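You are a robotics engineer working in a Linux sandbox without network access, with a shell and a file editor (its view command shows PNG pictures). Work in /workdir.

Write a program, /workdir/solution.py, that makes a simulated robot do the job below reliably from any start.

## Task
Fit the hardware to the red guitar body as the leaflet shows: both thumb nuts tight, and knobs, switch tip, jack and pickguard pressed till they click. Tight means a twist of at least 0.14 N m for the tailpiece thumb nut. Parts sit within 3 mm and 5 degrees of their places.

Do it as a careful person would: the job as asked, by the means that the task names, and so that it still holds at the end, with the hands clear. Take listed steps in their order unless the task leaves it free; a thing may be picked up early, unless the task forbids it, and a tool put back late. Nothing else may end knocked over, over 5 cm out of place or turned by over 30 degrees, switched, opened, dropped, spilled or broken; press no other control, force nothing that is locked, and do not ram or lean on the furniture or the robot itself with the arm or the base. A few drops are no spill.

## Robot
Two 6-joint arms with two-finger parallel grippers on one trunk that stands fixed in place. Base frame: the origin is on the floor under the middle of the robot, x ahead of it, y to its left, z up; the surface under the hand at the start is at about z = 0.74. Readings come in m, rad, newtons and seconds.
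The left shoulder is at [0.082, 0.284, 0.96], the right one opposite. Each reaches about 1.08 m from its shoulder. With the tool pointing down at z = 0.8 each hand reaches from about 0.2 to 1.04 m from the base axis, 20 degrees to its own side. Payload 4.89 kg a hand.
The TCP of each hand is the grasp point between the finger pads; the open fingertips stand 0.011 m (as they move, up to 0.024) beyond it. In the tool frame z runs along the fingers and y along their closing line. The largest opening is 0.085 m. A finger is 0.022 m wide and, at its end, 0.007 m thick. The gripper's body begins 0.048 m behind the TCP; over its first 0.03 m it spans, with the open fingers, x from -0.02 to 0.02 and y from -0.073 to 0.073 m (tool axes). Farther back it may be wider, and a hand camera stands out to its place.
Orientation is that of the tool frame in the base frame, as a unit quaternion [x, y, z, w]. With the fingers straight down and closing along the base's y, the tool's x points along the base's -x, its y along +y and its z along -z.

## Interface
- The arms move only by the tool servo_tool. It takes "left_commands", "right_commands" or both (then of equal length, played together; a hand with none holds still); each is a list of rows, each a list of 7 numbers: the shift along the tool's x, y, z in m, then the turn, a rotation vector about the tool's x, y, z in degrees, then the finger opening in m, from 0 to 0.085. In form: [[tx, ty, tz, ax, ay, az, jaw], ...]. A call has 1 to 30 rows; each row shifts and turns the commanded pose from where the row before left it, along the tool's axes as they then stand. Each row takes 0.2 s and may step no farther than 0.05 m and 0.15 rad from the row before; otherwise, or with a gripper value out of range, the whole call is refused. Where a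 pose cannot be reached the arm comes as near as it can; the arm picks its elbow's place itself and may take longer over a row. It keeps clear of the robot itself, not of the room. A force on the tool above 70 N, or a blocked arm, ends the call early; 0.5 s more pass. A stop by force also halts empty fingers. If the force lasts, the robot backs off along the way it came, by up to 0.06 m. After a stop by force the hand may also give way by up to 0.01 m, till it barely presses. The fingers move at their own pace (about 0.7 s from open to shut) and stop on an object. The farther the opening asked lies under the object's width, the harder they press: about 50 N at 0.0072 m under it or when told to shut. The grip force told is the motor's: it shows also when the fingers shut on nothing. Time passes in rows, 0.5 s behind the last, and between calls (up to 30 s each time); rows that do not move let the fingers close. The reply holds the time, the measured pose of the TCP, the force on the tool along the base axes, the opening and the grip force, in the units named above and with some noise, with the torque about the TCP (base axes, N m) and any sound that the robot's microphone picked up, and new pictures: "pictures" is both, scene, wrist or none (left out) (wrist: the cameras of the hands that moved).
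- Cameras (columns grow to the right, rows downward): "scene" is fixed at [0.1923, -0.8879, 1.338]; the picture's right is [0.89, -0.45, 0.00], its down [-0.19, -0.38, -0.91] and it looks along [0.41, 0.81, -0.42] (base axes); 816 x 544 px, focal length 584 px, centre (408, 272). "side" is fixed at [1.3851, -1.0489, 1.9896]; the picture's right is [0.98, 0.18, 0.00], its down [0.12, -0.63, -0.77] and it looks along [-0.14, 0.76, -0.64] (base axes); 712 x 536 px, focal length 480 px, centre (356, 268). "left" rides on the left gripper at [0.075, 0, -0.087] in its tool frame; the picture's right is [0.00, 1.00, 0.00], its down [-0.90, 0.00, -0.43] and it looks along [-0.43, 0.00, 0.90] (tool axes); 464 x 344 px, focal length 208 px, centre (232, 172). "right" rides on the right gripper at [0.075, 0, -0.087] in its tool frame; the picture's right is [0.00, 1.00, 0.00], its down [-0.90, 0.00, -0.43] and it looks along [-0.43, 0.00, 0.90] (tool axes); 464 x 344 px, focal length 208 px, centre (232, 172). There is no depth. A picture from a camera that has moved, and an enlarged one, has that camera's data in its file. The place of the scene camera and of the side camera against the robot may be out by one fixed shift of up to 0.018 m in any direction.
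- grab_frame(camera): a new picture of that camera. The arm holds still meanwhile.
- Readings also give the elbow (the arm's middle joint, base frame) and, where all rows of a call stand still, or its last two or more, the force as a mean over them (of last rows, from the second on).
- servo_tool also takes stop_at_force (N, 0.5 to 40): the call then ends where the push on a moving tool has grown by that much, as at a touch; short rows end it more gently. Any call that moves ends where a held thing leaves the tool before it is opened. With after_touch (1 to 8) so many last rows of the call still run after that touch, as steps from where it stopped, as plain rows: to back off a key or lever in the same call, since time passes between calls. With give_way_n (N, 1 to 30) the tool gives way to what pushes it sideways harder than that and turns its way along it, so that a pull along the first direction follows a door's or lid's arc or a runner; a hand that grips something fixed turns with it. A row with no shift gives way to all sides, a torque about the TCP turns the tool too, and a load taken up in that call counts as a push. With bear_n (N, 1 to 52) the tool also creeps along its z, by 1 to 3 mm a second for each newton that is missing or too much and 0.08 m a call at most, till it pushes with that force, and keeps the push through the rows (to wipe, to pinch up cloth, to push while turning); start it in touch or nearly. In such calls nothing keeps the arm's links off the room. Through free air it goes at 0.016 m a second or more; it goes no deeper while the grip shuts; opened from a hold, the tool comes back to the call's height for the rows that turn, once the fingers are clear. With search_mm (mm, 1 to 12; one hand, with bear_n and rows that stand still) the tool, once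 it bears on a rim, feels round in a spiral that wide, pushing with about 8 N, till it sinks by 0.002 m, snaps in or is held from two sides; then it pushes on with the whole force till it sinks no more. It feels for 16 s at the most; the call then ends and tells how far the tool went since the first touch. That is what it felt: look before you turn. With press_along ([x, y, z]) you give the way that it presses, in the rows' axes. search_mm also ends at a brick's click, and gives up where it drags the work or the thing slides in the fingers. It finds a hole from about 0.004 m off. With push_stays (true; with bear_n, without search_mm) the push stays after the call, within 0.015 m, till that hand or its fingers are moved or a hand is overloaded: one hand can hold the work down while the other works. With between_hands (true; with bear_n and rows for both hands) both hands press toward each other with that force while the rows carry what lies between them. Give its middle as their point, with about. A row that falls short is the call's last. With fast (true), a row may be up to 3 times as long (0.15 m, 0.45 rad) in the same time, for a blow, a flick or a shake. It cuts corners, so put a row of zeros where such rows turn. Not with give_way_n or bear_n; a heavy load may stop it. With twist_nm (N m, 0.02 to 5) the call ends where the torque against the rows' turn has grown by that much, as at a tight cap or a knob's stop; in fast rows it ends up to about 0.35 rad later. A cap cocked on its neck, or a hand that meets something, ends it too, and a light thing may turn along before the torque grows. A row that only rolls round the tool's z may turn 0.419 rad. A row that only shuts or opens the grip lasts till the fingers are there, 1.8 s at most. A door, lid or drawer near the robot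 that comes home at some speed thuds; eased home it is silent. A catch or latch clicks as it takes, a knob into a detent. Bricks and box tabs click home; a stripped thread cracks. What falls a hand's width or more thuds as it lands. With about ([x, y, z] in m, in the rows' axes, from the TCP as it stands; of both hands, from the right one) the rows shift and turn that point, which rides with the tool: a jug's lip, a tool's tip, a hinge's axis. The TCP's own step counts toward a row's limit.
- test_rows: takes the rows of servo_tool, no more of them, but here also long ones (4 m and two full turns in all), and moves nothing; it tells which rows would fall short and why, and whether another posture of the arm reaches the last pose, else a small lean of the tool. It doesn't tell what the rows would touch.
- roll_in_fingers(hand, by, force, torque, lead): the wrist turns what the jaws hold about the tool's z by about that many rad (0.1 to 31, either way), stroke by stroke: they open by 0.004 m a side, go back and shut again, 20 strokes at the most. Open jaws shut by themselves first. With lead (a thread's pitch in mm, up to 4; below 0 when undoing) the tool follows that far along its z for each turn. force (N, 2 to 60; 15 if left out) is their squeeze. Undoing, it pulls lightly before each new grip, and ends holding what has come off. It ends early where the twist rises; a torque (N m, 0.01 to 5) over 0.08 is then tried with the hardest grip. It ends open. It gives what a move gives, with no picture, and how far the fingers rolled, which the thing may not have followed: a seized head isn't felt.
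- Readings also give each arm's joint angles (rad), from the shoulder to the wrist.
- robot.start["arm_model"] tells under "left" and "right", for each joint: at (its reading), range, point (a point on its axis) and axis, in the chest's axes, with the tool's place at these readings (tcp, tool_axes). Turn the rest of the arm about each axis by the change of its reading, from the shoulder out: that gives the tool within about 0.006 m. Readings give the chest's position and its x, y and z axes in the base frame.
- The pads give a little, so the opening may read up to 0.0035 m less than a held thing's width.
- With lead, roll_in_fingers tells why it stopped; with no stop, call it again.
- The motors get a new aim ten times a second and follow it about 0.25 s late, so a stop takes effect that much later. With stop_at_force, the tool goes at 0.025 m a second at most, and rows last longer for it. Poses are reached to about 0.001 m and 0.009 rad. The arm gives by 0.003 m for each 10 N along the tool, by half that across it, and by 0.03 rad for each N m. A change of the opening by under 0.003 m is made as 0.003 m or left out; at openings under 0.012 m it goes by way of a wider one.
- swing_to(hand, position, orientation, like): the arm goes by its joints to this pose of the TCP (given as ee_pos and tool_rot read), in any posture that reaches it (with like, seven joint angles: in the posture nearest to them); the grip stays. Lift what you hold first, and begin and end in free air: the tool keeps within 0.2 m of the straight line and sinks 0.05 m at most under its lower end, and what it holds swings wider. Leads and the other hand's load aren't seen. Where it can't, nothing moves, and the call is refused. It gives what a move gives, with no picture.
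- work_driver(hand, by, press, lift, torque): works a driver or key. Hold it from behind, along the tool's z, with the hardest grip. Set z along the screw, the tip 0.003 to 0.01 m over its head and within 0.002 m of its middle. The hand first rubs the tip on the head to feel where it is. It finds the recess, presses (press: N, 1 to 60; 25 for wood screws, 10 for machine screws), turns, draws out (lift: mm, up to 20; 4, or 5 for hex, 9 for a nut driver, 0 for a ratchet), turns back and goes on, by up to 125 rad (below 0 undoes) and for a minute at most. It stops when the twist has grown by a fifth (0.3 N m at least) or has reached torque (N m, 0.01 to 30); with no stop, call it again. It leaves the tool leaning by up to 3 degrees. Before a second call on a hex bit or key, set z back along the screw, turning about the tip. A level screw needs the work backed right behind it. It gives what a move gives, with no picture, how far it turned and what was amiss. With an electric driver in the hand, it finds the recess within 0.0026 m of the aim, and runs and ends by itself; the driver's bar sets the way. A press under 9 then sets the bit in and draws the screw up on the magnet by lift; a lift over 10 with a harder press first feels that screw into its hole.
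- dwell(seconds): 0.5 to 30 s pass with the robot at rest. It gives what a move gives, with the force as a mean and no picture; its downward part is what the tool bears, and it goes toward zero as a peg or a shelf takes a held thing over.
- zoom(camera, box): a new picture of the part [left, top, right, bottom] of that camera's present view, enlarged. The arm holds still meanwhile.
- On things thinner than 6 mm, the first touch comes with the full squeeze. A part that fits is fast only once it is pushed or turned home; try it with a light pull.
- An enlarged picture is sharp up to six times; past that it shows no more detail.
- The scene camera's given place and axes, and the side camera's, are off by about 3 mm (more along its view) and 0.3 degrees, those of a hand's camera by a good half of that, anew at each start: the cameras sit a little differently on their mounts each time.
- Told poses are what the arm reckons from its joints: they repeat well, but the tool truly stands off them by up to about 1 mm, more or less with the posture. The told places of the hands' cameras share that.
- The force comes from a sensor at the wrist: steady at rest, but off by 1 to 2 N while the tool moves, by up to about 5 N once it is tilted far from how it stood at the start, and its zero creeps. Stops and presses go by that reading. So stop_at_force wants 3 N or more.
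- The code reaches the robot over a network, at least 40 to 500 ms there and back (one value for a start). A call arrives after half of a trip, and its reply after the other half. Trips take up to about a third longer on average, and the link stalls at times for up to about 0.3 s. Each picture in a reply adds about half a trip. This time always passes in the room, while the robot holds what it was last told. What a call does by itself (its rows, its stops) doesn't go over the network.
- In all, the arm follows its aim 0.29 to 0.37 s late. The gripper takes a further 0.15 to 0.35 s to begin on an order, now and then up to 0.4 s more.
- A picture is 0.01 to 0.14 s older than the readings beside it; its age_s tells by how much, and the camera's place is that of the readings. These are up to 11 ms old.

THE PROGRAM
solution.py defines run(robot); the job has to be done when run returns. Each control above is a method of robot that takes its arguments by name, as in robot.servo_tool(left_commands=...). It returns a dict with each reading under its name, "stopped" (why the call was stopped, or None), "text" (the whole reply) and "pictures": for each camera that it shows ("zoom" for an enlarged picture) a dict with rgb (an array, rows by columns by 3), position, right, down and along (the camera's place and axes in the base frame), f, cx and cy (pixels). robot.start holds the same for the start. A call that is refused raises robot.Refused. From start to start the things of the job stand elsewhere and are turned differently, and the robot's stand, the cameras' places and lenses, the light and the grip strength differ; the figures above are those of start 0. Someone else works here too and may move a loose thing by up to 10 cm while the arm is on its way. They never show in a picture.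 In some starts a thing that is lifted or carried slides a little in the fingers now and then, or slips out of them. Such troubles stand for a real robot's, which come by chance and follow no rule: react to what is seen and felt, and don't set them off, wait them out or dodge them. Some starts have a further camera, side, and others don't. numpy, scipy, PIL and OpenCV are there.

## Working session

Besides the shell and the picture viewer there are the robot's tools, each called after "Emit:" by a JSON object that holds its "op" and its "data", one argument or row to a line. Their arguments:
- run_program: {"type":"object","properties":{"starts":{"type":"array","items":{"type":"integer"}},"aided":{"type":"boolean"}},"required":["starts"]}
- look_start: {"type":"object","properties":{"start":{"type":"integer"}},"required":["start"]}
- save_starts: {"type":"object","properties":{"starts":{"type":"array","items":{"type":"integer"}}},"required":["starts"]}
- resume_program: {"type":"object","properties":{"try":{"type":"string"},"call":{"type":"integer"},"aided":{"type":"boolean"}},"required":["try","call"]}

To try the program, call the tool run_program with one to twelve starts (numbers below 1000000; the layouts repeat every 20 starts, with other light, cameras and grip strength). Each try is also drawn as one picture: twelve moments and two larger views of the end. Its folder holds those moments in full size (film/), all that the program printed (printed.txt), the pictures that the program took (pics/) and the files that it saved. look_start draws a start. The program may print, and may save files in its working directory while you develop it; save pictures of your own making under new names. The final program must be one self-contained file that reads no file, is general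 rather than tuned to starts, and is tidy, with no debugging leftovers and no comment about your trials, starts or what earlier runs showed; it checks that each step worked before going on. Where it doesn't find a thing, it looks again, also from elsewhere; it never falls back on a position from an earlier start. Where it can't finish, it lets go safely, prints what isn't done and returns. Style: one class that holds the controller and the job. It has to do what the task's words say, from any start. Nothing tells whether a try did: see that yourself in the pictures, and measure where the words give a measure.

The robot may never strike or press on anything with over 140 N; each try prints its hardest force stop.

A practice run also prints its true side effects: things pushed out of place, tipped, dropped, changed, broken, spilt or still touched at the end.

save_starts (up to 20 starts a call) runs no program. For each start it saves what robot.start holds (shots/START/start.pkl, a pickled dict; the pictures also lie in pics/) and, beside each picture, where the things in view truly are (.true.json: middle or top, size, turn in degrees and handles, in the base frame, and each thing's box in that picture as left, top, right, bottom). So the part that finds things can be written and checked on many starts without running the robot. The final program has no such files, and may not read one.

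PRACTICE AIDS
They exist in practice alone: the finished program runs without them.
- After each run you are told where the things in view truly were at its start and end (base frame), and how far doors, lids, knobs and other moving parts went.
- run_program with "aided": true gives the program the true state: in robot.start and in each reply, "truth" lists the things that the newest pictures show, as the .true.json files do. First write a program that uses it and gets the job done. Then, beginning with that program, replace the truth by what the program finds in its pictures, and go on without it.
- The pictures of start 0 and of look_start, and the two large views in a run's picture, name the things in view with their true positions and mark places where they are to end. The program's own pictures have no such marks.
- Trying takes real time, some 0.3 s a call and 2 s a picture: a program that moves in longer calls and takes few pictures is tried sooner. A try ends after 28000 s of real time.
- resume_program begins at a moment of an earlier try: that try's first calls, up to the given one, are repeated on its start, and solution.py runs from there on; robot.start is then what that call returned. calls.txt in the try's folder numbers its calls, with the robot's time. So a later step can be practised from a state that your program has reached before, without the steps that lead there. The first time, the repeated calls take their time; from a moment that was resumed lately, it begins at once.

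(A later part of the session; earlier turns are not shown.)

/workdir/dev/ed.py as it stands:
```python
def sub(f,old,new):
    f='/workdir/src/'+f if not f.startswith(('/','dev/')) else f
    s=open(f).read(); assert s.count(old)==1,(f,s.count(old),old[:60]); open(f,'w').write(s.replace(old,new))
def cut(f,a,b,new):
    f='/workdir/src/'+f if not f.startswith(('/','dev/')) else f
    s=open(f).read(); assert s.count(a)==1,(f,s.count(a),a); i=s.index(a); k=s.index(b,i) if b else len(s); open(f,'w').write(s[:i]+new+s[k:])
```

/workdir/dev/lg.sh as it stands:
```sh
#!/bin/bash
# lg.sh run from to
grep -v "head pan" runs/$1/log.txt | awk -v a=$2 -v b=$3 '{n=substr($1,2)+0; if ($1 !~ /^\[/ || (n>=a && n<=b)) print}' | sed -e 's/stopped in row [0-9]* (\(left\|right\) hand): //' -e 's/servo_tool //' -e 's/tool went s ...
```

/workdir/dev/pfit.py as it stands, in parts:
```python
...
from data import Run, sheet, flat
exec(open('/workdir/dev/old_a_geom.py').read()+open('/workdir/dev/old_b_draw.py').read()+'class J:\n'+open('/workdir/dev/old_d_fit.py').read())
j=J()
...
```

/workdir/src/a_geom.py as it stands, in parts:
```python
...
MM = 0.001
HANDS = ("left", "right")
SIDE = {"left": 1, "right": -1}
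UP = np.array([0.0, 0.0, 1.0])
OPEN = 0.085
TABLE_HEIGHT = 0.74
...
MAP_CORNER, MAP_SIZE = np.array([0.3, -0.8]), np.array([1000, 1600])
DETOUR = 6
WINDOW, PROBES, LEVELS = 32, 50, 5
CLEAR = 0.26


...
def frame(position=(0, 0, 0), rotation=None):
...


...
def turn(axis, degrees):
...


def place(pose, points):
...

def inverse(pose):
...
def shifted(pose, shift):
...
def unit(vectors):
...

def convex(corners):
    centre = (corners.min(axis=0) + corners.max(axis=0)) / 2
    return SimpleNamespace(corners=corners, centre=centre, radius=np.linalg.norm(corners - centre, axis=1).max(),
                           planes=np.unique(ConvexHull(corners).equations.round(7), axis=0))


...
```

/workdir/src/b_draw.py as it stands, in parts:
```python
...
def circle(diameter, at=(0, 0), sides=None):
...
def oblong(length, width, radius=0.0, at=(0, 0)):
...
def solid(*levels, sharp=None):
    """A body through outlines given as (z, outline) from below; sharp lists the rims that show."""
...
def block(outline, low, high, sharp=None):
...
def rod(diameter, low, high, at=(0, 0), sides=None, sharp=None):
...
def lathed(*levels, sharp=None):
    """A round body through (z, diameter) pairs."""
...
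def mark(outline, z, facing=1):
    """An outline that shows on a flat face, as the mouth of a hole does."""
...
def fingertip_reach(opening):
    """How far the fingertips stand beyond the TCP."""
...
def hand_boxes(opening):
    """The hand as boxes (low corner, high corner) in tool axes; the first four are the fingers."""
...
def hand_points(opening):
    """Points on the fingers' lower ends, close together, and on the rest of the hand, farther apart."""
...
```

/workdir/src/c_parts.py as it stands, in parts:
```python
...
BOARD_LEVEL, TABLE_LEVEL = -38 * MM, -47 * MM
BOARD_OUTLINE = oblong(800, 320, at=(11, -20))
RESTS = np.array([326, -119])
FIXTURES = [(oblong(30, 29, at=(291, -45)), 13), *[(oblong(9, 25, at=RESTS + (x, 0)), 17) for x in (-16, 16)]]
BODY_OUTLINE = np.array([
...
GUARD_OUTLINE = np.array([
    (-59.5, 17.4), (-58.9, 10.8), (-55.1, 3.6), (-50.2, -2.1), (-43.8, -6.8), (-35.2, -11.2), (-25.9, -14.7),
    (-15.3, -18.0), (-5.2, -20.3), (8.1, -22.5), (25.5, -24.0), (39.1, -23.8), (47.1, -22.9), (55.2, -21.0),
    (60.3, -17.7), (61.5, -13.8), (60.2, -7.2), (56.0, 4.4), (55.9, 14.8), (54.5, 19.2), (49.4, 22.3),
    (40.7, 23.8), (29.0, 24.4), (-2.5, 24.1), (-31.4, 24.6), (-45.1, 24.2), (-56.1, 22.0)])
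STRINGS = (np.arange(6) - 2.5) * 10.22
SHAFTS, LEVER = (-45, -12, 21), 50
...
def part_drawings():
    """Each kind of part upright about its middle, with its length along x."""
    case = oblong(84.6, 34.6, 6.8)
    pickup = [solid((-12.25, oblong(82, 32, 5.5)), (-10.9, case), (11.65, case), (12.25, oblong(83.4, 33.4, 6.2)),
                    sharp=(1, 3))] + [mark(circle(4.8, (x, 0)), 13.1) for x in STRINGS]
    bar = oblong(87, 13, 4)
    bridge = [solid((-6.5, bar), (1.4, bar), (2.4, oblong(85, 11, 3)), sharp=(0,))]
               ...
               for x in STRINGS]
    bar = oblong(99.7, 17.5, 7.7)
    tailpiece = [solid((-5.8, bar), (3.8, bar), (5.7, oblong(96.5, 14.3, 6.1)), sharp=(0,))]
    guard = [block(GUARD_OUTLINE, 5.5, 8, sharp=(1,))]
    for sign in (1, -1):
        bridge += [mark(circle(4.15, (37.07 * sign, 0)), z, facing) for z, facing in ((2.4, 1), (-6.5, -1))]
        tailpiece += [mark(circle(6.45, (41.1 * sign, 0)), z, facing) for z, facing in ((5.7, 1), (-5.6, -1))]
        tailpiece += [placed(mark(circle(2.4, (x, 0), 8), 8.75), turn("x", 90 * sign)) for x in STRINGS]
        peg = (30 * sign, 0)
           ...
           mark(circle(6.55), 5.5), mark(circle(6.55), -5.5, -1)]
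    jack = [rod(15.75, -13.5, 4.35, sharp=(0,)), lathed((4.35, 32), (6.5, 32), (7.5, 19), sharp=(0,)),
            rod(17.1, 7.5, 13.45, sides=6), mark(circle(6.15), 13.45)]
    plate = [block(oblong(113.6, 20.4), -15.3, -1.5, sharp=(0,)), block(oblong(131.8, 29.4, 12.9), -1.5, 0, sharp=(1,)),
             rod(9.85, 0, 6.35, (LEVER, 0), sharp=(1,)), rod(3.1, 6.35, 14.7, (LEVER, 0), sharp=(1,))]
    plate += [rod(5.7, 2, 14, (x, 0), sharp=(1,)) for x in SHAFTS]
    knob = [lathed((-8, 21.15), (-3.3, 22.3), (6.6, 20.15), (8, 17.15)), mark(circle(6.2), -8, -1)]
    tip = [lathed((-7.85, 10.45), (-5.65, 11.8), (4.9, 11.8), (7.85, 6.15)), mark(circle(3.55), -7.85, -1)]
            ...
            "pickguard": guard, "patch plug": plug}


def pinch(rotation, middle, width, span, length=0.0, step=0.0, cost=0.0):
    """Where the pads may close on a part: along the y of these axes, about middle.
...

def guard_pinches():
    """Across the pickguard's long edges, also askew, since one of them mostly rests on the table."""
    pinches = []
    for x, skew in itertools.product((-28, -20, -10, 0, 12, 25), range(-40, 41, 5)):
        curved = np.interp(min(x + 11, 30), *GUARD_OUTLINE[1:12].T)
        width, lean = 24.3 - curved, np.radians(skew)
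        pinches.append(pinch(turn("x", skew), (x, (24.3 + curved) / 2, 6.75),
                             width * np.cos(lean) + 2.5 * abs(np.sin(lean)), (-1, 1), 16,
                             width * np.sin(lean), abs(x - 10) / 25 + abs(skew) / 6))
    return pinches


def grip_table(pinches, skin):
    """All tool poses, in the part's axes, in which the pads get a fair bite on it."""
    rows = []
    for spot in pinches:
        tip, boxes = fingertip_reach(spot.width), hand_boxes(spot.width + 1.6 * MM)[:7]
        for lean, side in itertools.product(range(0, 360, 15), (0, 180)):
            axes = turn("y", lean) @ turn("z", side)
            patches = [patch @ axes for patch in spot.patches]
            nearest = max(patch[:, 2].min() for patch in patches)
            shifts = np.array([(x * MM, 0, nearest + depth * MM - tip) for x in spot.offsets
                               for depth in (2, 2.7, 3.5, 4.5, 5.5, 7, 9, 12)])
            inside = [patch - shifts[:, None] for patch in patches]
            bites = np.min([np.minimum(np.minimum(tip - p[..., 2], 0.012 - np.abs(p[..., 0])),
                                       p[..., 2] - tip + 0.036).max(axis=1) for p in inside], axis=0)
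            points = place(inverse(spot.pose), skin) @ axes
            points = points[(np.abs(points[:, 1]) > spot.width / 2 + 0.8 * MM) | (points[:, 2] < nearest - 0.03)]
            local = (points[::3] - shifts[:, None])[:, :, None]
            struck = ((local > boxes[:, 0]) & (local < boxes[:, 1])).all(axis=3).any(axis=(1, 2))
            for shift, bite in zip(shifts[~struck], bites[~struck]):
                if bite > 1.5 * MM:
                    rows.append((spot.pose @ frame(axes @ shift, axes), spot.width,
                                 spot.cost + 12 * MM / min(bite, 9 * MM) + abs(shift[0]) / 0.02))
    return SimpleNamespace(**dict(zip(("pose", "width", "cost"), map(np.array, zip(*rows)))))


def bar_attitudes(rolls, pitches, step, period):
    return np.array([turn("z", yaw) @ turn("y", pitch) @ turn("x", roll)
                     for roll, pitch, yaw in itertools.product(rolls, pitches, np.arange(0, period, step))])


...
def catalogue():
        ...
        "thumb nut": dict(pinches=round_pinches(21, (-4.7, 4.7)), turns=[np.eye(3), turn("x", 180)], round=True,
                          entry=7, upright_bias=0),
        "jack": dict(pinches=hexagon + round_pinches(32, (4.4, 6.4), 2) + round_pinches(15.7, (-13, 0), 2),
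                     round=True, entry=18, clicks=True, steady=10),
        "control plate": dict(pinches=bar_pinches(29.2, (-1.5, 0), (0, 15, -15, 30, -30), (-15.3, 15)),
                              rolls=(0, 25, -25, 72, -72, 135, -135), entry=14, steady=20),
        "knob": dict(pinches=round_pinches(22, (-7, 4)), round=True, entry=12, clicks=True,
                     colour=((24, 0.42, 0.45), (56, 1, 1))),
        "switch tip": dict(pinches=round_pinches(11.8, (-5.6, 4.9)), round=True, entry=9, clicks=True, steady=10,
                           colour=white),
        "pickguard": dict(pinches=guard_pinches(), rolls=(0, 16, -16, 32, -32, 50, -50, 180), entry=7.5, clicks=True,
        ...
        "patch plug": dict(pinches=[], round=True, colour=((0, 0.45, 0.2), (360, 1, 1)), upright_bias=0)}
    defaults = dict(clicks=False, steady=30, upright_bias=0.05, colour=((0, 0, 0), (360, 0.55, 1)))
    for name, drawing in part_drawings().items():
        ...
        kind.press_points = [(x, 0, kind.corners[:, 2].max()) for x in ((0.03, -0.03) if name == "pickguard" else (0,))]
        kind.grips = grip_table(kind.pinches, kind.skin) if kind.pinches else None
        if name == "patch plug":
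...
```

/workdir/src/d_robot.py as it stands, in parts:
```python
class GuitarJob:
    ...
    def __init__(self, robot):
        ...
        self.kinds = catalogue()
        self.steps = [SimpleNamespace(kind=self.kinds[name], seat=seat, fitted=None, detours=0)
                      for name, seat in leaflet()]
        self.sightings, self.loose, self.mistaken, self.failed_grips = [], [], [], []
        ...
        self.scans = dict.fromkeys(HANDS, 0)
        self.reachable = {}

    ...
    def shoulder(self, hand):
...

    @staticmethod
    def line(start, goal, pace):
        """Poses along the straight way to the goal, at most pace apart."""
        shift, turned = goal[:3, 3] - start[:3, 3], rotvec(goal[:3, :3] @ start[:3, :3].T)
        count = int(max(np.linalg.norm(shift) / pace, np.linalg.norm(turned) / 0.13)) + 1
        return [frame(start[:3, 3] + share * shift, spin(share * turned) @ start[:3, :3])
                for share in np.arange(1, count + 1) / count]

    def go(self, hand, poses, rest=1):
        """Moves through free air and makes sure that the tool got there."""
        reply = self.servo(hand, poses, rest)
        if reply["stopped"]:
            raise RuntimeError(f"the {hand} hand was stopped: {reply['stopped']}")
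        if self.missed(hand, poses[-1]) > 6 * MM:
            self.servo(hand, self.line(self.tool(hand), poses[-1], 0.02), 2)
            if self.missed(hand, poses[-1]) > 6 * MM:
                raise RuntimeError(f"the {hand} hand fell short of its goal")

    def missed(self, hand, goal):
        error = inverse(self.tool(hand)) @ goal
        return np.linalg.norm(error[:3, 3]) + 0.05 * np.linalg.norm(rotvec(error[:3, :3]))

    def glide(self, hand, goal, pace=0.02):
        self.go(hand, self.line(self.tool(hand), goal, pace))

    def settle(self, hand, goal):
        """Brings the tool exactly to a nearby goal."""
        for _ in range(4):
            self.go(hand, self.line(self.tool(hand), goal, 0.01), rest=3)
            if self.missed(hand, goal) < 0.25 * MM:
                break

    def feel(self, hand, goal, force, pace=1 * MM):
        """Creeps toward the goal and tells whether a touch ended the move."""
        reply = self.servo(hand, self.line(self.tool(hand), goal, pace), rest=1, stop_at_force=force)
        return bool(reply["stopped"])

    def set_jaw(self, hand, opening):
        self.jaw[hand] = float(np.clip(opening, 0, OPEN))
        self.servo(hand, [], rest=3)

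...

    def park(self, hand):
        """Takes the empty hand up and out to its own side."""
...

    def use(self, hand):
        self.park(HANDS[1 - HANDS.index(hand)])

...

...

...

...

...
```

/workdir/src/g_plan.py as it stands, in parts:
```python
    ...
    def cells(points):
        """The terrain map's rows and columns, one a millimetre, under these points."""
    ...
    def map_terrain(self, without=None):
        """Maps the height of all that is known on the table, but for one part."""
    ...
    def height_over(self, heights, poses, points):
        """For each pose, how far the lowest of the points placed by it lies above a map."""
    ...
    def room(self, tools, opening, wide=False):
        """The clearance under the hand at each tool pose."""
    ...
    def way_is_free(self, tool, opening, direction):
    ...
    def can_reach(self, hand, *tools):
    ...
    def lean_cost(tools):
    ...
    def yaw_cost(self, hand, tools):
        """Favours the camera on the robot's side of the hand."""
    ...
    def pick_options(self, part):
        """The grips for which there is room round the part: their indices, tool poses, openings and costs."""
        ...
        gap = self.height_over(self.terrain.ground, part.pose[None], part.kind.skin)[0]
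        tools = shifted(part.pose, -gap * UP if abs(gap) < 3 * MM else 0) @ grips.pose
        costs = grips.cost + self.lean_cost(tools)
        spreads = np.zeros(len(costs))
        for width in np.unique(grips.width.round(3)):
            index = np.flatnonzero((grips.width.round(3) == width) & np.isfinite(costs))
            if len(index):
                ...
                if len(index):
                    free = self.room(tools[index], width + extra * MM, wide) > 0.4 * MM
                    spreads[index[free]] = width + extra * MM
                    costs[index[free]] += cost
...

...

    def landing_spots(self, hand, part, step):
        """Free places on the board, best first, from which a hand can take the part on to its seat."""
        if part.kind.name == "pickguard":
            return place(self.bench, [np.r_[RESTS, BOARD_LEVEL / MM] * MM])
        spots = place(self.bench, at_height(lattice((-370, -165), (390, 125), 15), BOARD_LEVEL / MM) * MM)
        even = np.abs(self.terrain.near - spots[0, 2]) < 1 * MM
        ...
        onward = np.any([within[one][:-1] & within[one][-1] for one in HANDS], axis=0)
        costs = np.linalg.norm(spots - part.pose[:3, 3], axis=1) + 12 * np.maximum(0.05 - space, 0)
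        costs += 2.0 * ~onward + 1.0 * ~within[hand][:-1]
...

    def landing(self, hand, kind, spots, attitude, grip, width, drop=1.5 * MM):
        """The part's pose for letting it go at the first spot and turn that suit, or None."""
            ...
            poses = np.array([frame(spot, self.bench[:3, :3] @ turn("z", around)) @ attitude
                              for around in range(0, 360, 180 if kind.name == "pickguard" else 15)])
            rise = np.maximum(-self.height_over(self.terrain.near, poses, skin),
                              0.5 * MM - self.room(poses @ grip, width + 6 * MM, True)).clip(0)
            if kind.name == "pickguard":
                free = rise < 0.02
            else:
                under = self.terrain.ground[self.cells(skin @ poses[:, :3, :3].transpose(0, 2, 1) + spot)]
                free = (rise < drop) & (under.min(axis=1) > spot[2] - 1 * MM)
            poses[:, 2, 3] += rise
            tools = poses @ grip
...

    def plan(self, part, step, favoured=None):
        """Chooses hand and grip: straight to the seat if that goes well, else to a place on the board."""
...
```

View /workdir/view/a.png

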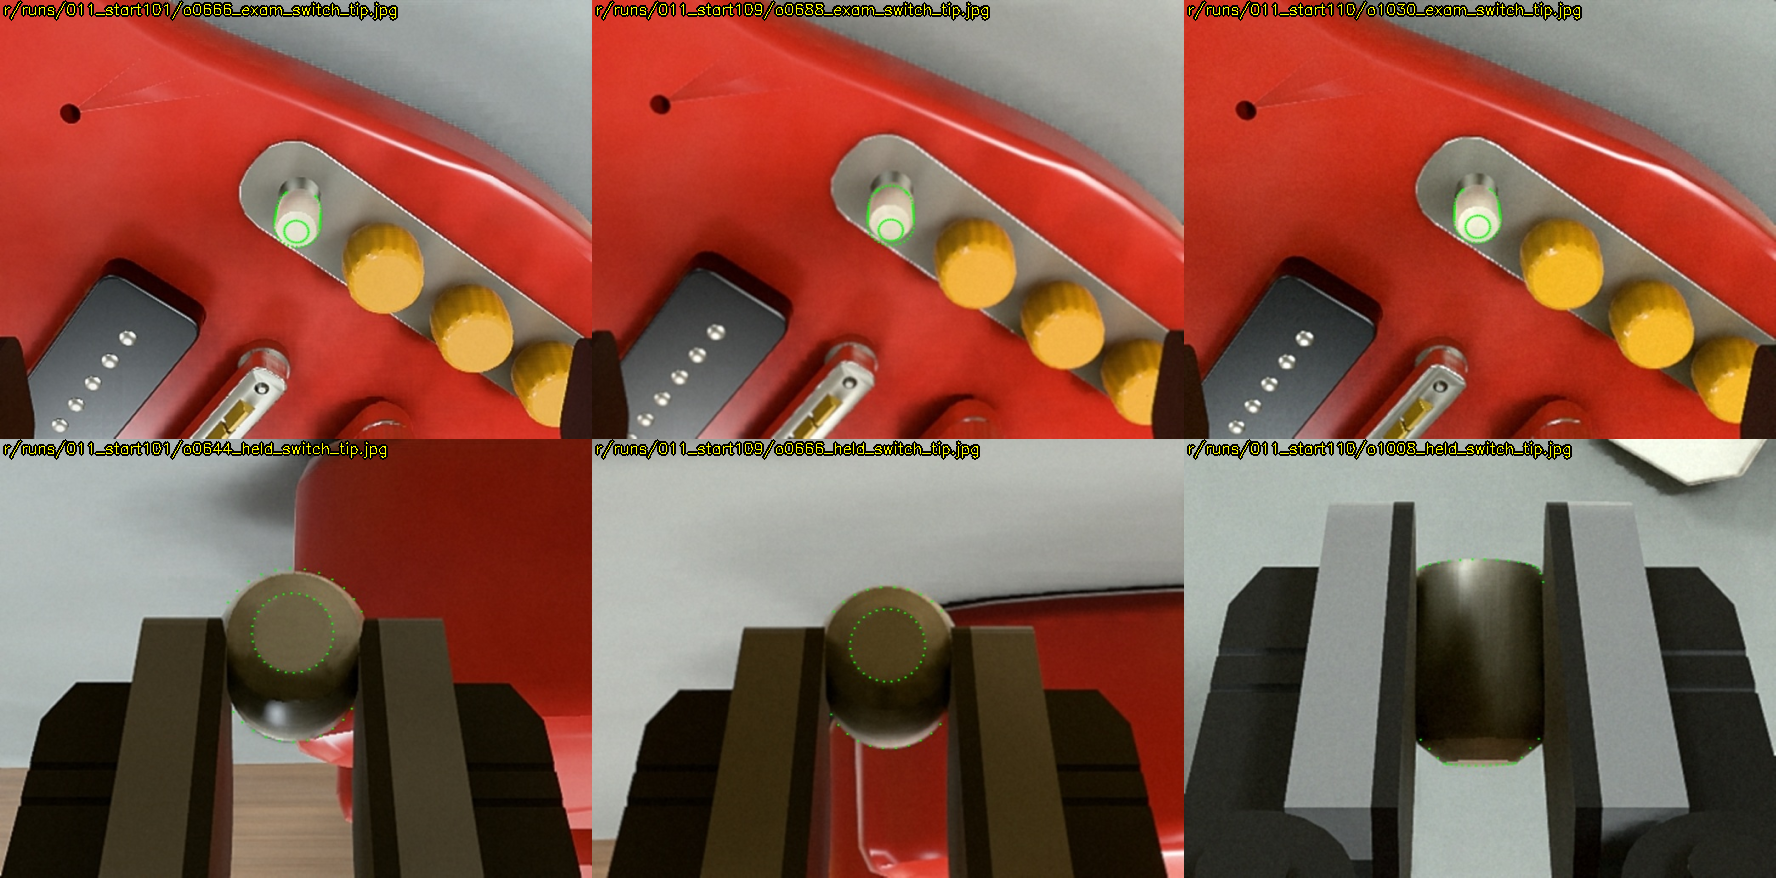

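```bash
cd /workdir; python3 - <<'E'
exec(open('/workdir/dev/ed.py').read())
f='c_parts.py'
sub(f,'''    case = oblong(84.6, 34.6, 6.8)
    pickup = [solid((-12.25, oblong(82, 32, 5.5)), (-10.9, case), (11.65, case), (12.25, oblong(83.4, 33.4, 6.2)),
                    sharp=(1, 3))] + [mark(circle(4.8, (x, 0)), 13.1) for x in STRINGS]''',
'''    case = oblong(84.4, 34.45, 6.65)
    pickup = [solid((-12.25, oblong(82, 32, 5.5)), (-10.5, case), (10, case), (12.25, oblong(83.2, 33.25, 6.05)),
                    sharp=(1, 3))] + [mark(circle(5.25, (x, 0)), 13.15) for x in STRINGS]''')
sub(f,'''    bar = oblong(99.7, 17.5, 7.7)
    tailpiece = [solid((-5.8, bar), (3.8, bar), (5.7, oblong(96.5, 14.3, 6.1)), sharp=(0,))]''',
'''    bar, face = oblong(99.4, 17.5, 7.9), oblong(96.2, 14.3, 6.3)
    tailpiece = [solid((-5.6, face), (-4.1, bar), (4.2, bar), (5.7, face), sharp=(1,))]''')
sub(f,"mark(circle(6.45, (41.1 * sign, 0))","mark(circle(6.35, (41 * sign, 0))")
sub(f,"circle(2.4, (x, 0), 8), 8.75)","circle(2.4, (x, -0.6 * sign), 8), 8.75)")
sub(f,'''    jack = [rod(15.75, -13.5, 4.35, sharp=(0,)), lathed((4.35, 32), (6.5, 32), (7.5, 19), sharp=(0,)),''',
'''    jack = [rod(15.8, -13.2, 4.4, sharp=(0,)), lathed((4.4, 30), (6.2, 32.15), (7.5, 19), sharp=(1,)),''')
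sub(f,'''    plate = [block(oblong(113.6, 20.4), -15.3, -1.5, sharp=(0,)), block(oblong(131.8, 29.4, 12.9), -1.5, 0, sharp=(1,)),
             rod(9.85, 0, 6.35, (LEVER, 0), sharp=(1,)), rod(3.1, 6.35, 14.7, (LEVER, 0), sharp=(1,))]
    plate += [rod(5.7, 2, 14, (x, 0), sharp=(1,)) for x in SHAFTS]
    knob = [lathed((-8, 21.15), (-3.3, 22.3), (6.6, 20.15), (8, 17.15)), mark(circle(6.2), -8, -1)]''',
'''    plate = [block(oblong(113, 21), -15.2, -1.2, sharp=(0,)), block(oblong(132.1, 29.3, 12.3), -1.2, 0, sharp=(1,)),
             rod(9.75, 0, 6.3, (LEVER, 0), sharp=(1,)), rod(3.2, 6.3, 13.1, (LEVER, 0), sharp=(1,))]
    plate += [rod(5.7, 2.4, 11.7, (x, 0), sharp=(1,)) for x in SHAFTS]
    knob = [lathed((-8, 20.6), (-7.1, 22.15), (-1.6, 22.4), (6.45, 20.2), (8, 17.15), sharp=(1, 4)),
            mark(circle(6.2), -8, -1)]''')
cut(f,'def guard_pinches():','def bar_attitudes','''def guard_pinches():
    """Across the pickguard's long edges, a little askew if need be, and across both its pegs."""
    pinches = [pinch(turn("z", 90), (0, 0, 0), 69, (-1, 5), cost=2)]
    for x, skew in itertools.product((-28, -20, -10, 0, 12, 25), range(-15, 16, 5)):
        curved = np.interp(min(x + 11, 30), *GUARD_OUTLINE[1:12].T)
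        width, lean = 24.3 - curved, np.radians(skew)
        pinches.append(pinch(turn("x", skew), (x, (24.3 + curved) / 2, 6.75),
                             width * np.cos(lean) + 2.5 * abs(np.sin(lean)), (-1, 1), 16,
                             width * np.sin(lean), abs(x - 10) / 25 + abs(skew) / 4))
    return pinches


def grip_row(pose, width, cost, approach=None, span=None):
    """The tool's pose and opening once the fingers are shut, and before, if they turn the part in shutting."""
    return pose, width, cost, pose if approach is None else approach, span or width


def guard_face_grips():
    """The pickguard mostly leans on one edge. These grips take the raised edge by its faces and swing it up."""
    for x, sign, slant, swing, side in itertools.product((-25, -10, 5, 20, 35), (1, -1), (0, 25, -25),
                                                         (0, 8, 16, 24), (0, 180)):
        edge = 24.3 if sign > 0 else np.interp(x, *GUARD_OUTLINE[1:15].T)
        axes = turn("z", slant) @ turn("x", 90 * sign) @ turn("z", side)
        pose = frame(np.array([x, edge - 14 * sign, 6.75]) * MM - fingertip_reach(0) * axes[:, 2], axes)
        hinge = frame((0, -24 * sign * MM, 6.75 * MM))
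        span = 6 * MM + 2 * (abs(edge) + 24) * MM * np.sin(np.radians(swing))
        yield grip_row(pose, 2.5 * MM, 3 + abs(x) / 40 + abs(slant) / 25 + swing / 12,
                       hinge @ frame(rotation=turn("x", swing * sign)) @ inverse(hinge) @ pose, span)


def pinch_grips(pinches, skin):
    """All tool poses, in the part's axes, in which the pads get a fair bite on it."""
    for spot in pinches:
        tip, boxes = fingertip_reach(spot.width), hand_boxes(spot.width + 1.6 * MM)[:7]
        for lean, side in itertools.product(range(0, 360, 15), (0, 180)):
            axes = turn("y", lean) @ turn("z", side)
            patches = [patch @ axes for patch in spot.patches]
            nearest = max(patch[:, 2].min() for patch in patches)
            shifts = np.array([(x * MM, 0, nearest + depth * MM - tip) for x in spot.offsets
                               for depth in (2, 2.7, 3.5, 4.5, 5.5, 7, 9, 12)])
            inside = [patch - shifts[:, None] for patch in patches]
            bites = np.min([np.minimum(np.minimum(tip - p[..., 2], 0.012 - np.abs(p[..., 0])),
                                       p[..., 2] - tip + 0.036).max(axis=1) for p in inside], axis=0)
            points = place(inverse(spot.pose), skin) @ axes
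            points = points[(np.abs(points[:, 1]) > spot.width / 2 + 0.8 * MM) | (points[:, 2] < nearest - 0.03)]
            struck = in_boxes(points[::3] - shifts[:, None], boxes).any(axis=1)
            for shift, bite in zip(shifts[~struck], bites[~struck]):
                if bite > 1.5 * MM:
                    yield grip_row(spot.pose @ frame(axes @ shift, axes), spot.width,
                                   spot.cost + 12 * MM / min(bite, 9 * MM) + abs(shift[0]) / 0.02)


def grip_table(kind):
    rows = [*pinch_grips(kind.pinches, kind.skin), *(guard_face_grips() if kind.name == "pickguard" else ())]
    return SimpleNamespace(**dict(zip(("pose", "width", "cost", "approach", "span"), map(np.array, zip(*rows)))))


''')
sub(f,"grip_table(kind.pinches, kind.skin) if","grip_table(kind) if")
sub(f,'''    defaults = dict(clicks=False, steady=30,''','''    defaults = dict(clicks=False, steady=10,''')
sub(f,"entry=7, upright_bias=0)","entry=7, upright_bias=0, steady=30)")
sub(f,"round=True, entry=18, clicks=True, steady=10)","round=True, entry=18, clicks=True)")
sub(f,"entry=14, steady=20)","entry=14)")
sub(f,"round=True, entry=12, clicks=True,\n","round=True, entry=11, clicks=True, steady=30,\n")
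sub(f,'''round=True, entry=9, clicks=True, steady=10,
                           colour=white),''','''round=True, entry=9, clicks=True, colour=white),''')
sub(f,"(-15.3, 15)),","(-15.3, 13)),")
sub(f,'''RESTS = np.array([326, -119])
FIXTURES = [(oblong(30, 29, at=(291, -45)), 13), *[(oblong(9, 25, at=RESTS + (x, 0)), 17) for x in (-16, 16)]]''',
'''FIXTURES = [(oblong(30, 29, at=(291, -45)), 13), *[(oblong(9, 25, at=(x, -119)), 17) for x in (310, 342)]]''')
sub('a_geom.py','''def convex(corners):''','''def in_boxes(points, boxes, margin=0.0):
    points = points[..., None, :]
    return ((points > boxes[:, 0] - margin) & (points < boxes[:, 1] + margin)).all(axis=-1).any(axis=-1)


def convex(corners):''')
sub('a_geom.py','''SIDE = {"left": 1, "right": -1}
''','''SIDE = {"left": 1, "right": -1}
OTHER = {"left": "right", "right": "left"}
''')
sub('d_robot.py',"self.park(HANDS[1 - HANDS.index(hand)])","self.park(OTHER[hand])")
sub('d_robot.py',"seat=seat, fitted=None, detours=0)\n                      for name","seat=seat, fitted=None, detours=0,\n                                      visited=False, fast=False) for name")

f='g_plan.py'
sub(f,"if abs(gap) < 3 * MM else 0) @ grips.pose","if abs(gap) < 3 * MM else 0) @ grips.approach")
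sub(f,'''        for width in np.unique(grips.width.round(3)):
            index = np.flatnonzero((grips.width.round(3) == width) & np.isfinite(costs))''',
'''        sizes = np.c_[grips.width, grips.span].round(3)
        for width, span in np.unique(sizes, axis=0):
            index = np.flatnonzero((sizes == (width, span)).all(axis=1) & np.isfinite(costs))''')
sub(f,"free = self.room(tools[index], width + extra * MM, wide)","free = self.room(tools[index], span + extra * MM, wide)")
sub(f,"spreads[index[free]] = width + extra * MM","spreads[index[free]] = span + extra * MM")
sub(f,'''        if part.kind.name == "pickguard":
            return place(self.bench, [np.r_[RESTS, BOARD_LEVEL / MM] * MM])
''','')
sub(f,'''    def landing_spots(self, hand, part, step):''','''    def landing_spots(self, hand, point, step):''')
sub(f,"spots - part.pose[:3, 3], axis=1)","spots - point, axis=1)")
sub(f,'''                              for around in range(0, 360, 180 if kind.name == "pickguard" else 15)])''','''                              for around in range(0, 360, 15)])''')
sub(f,'''            if kind.name == "pickguard":
                free = rise < 0.02
            else:
                under = self.terrain.ground[self.cells(skin @ poses[:, :3, :3].transpose(0, 2, 1) + spot)]
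                free = (rise < drop) & (under.min(axis=1) > spot[2] - 1 * MM)
''','''            under = self.terrain.ground[self.cells(skin @ poses[:, :3, :3].transpose(0, 2, 1) + spot)]
            free = (rise < drop) & (under.min(axis=1) > spot[2] - 1 * MM)
''')
cut(f,'    def plan(self',None,'''    @staticmethod
    def hands_clash(giver, width, taker, spread):
        """Whether the hands would touch as one comes up to the part and the other draws back from it."""
        boxes, points = hand_boxes(width + 8 * MM), np.vstack(hand_points(spread))
        between = inverse(giver) @ taker
        poses = [between @ frame(shift) for shift in [(0, 0, 0), (0, 0, -0.02), *TAKER_LOOKS]]
        poses += [shifted(between, (0, 0, back)) for back in (0.02, 0.05)]
        return any(in_boxes(place(pose, points), boxes, 3 * MM).any() for pose in poses)

    def meeting(self, giver, kind, spots, grips, widths):
        """The part's pose, low over a free spot, in which both hands reach their grips from their own sides."""
        up = -unit(grips[0][:3, 2] + grips[1][:3, 2])
        left = unit(grips[1][:3, 2] - grips[0][:3, 2]) * SIDE[giver]
        for spot, yaw, tilt in itertools.product(spots, (0, 25, -25), (0, 15, -15)):
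            pose = frame(spot, turn("z", yaw) @ turn("y", tilt) @ np.array([np.cross(left, up), left, up]))
            rooms = [self.room((pose @ grip)[None], width + 0.025, True)[0] for grip, width in zip(grips, widths)]
            pose[2, 3] += 0.018 - min(*rooms, self.height_over(self.terrain.far, pose[None], kind.skin[::4])[0])
            ways = [[pose @ grip @ frame((0, 0, -back)) for back in (0, 0.12)] for grip in grips]
            if pose[2, 3] < spot[2] + 0.1 and self.can_reach(giver, *ways[0]) and self.can_reach(OTHER[giver], *ways[1]):
                return pose
        return None

    def passing(self, giver, step, grip, width, spots):
        """The other hand's best grip for taking the held part over in the air and seating it, or None."""
        kind, taker = step.kind, OTHER[giver]
        grips = kind.grips
        apart = np.degrees(np.arccos(np.clip(grips.pose[:, :3, 2] @ grip[:3, 2], -1, 1)))
        costs = grips.cost + self.lean_cost(grips.pose) + np.maximum(apart - 90, 0) / 20
        costs[(apart < 60) | (apart > 135) | (grips.width < THIN)] = np.inf
        best = None
        for k in np.argsort(costs)[:400]:
            if not np.isfinite(costs[k]) or (best and costs[k] >= best.cost):
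                break
            spread = grips.width[k] + 14 * MM
            key = (kind.name, taker, k)
            if key not in self.seatings:
                self.seatings[key] = self.seating(taker, step, grips.pose[k], grips.width[k])
            seating = self.seatings[key]
            if seating is None or self.hands_clash(grip, width, grips.pose[k], spread):
                continue
            cost = costs[k] + seating.cost - self.lean_cost(grips.pose[k])
            if best is None or cost < best.cost:
                pose = self.meeting(giver, kind, spots, (grip, grips.pose[k]), (width, grips.width[k]))
                if pose is not None:
                    best = SimpleNamespace(cost=cost, pose=pose, grip=grips.pose[k], width=grips.width[k], spread=spread)
        return best

    def plan(self, part, step, favoured=None):
        """Chooses hand and grip: straight to the seat if that goes well, else to the board or to the other hand."""
        self.map_terrain(without=part)
        kind, self.seatings = part.kind, {}
        index, tools, spreads, costs = self.pick_options(part)
        grips, widths = kind.grips.pose[index], kind.grips.width[index]
        if not len(index):
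            raise RuntimeError(f"no room for the fingers round the {kind.name}")
        onward = {"seat": np.min([self.lean_cost(frame(rotation=one) @ grips) for one in kind.turns], axis=0)}
        attitudes, detour = {}, DETOUR + 2 * step.detours
        overturned = kind.round and part.pose[2, 2] < -0.5 and kind.name != "thumb nut"
        for aim in ("upright", "lying")[:(kind.name != "pickguard") + overturned]:
            cost, attitudes[aim] = self.attitudes(kind, grips, widths, aim == "lying")
            onward[aim] = cost + detour + 2 * DETOUR * (aim == "lying")
        if not kind.round:
            onward["pass"] = np.full(len(grips), detour + 2.0)
        best = SimpleNamespace(cost=np.inf)
        for aim, hand in itertools.product(onward, HANDS):
            distance = np.linalg.norm(tools[:, :3, 3] - self.shoulder(hand), axis=1)
            bounds = costs + onward[aim] + self.yaw_cost(hand, tools) + 3 * distance - 2 * (hand == favoured)
            spots, tried = None if aim == "seat" else self.landing_spots(hand, part.pose[:3, 3], step), 0
            for k in np.argsort(bounds)[:3000]:
                if bounds[k] >= best.cost or tried > (600 if aim == "seat" else 40):
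                    break
                back = -tools[k, :3, 2]
                if not (self.can_reach(hand, tools[k], shifted(tools[k], 0.04 * back), shifted(tools[k], 0.05 * UP))
                        and self.way_is_free(tools[k], spreads[k], back)):
                    continue
                tried += 1
                if aim == "seat":
                    seating = self.seating(hand, step, grips[k], widths[k])
                    cost = bounds[k] - onward[aim][k] + seating.cost if seating else np.inf
                elif aim == "pass":
                    passing = self.passing(hand, step, grips[k], widths[k], spots)
                    cost = bounds[k] + passing.cost - 2 if passing else np.inf
                else:
                    pose = self.landing(hand, kind, spots, attitudes[aim][k], grips[k], widths[k])
                    cost = np.inf if pose is None else bounds[k]
                if cost < best.cost:
                    best = SimpleNamespace(cost=cost, aim=aim, hand=hand, grip=grips[k], width=widths[k],
                                           approach=kind.grips.approach[index[k]], spread=spreads[k])
        if not np.isfinite(best.cost):
            raise RuntimeError(f"no way found to take the {kind.name}")
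        return best
''')
sub('a_geom.py','''DETOUR = 6
''','''DETOUR = 6
THIN = 6 * MM
TAKER_LOOKS = ((0, 0.035, -0.09), (0, -0.035, -0.09), (0, 0, -0.04))
''')
sub('d_robot.py',"self.reachable = {}","self.reachable, self.seatings = {}, {}")
E
grep -n "clicked" src/*.py
```

```text
src/h_steps.py:321:        step.clicked = False
src/h_steps.py:326:            step.clicked = self.heard_snap(reply)
src/i_job.py:24:            if aside < 2 * MM and above < 1.8 * MM and lean < 4.5 and (step.clicked or not kind.clicks or presses):
src/i_job.py:30:                step.clicked |= self.press(hand, place(self.body @ pose, point))
```

```bash
cd /workdir; dev/lg.sh 011_start101 275 300 420; grep -h "TROUBLE the .* hand was stopped" runs/011*/log.txt | cut -c1-260 | head -5; grep -h "heard" runs/011*/log.txt | sed -e 's/.*heard/heard/' | cut -c1-60 | sort | uniq -c | sort -rn | head -20; dev/lg.sh 011_start110 412 424 330
```

```text
[281 498s]   body 0.70 [ 0.2 -0.2 -0.5] [-0.   0.1 -0. ]
[282 498s]   held 0.92  [-0.  0.  0.] [ 0.1 -0.2 -0. ] w 20.7 last 0.76
[286 506s]     over [ 0.  -0.8  9.7] F [ 0.2 -0.7 -0.5] w 20.7
[287 508s]     felt [0.3 0.2 5.4] F [ 0.5 -0.1  0.4] w 20.7
[288 560s]   > roll_in_fingers fingers rolled: 12.008 | strokes: 6
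[288 560s]     rolled [-0.1 -0.   4.5] F [ 0.3 -0.6 -0.4] w 31.4
[289 603s]   > roll_in_fingers fingers rolled: 12.008 | strokes: 5
[289 603s]     rolled [-1.2  0.1  2.2] F [ 0.2 -0.7 -0.5] w 31.4
[290 655s]   > roll_in_fingers fingers rolled: 12.008 | strokes: 5
[290 655s]     rolled [-0.9  0.1  0.7] F [ 0.4 -0.7  0. ] w 31.1
[291 679s]   > roll_in_fingers fingers rolled: 1.222 | strokes: 3 | stopped: the twist at the wrist rose to the torque asked for
[291 679s]     rolled [-0.3  0.5  1. ] F [ 0.3 -0.5 -0.7] w 29.6
[299 690s] EXAM thumb nut ok share 0.60 aside 0.3 above -1.2 lean 1.7  | truth d [-1.1 -0.4  0.3] tilt 0
[89 146s] TROUBLE the left hand was stopped: stopped in row 5 (left hand): the held thing left the tool; the commanded pose is now the measured one
[265 403s] TROUBLE the left hand was stopped: stopped in row 4 (left hand): the held thing left the tool; the commanded pose is now the measured one
[311 670s] TROUBLE the left hand was stopped: stopped in row 5 (left hand): the held thing left the tool; the commanded pose is now the measured one
[583 1246s] TROUBLE the right hand was stopped: stopped in row 7 (right hand): the held thing left the tool; the commanded pose is now the measured one
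[257 411s] TROUBLE the left hand was stopped: stopped in row 7 (left hand): the held thing left the tool; the commanded pose is now the measured one
     16 heard: snap | stopped in row 5 (right hand): it sank and bea
      2 heard: snap | stopped in row 5 (left hand): it sank and bear
      1 heard: snap
[415 979s]   body 0.74 [-0.9  0.4 -0.5] [0. 0. 0.]
[416 979s]   held 0.75  [-0.1 -0.1  0.3] [-0.2  0.3  0. ] w 16.0 last 0.79
[420 987s]     over [ 0.2 -0.4 21.3] F [-0.6 -0.7 -0.7] w 16.0
[421 991s]     felt [-0.3 -0.1  6.7] F [-0.1 -0.1  1.7] w 0.0
[421 991s] TROUBLE the jack slipped out of the fingers
  File "solution.py", line 1845, in run
    try: j.work()
         ~~~~~~^^
  File "solution.py", line 1776, in work
    self.carry_out(step)
    ~~~~~~~~~~~~~~^^^^^^
  File "solution.py", line 1766, in carry_out
    raise LookupError(f"the {step.kind.name} could not be fitted")
LookupError: the pickguard could not be fitted
```

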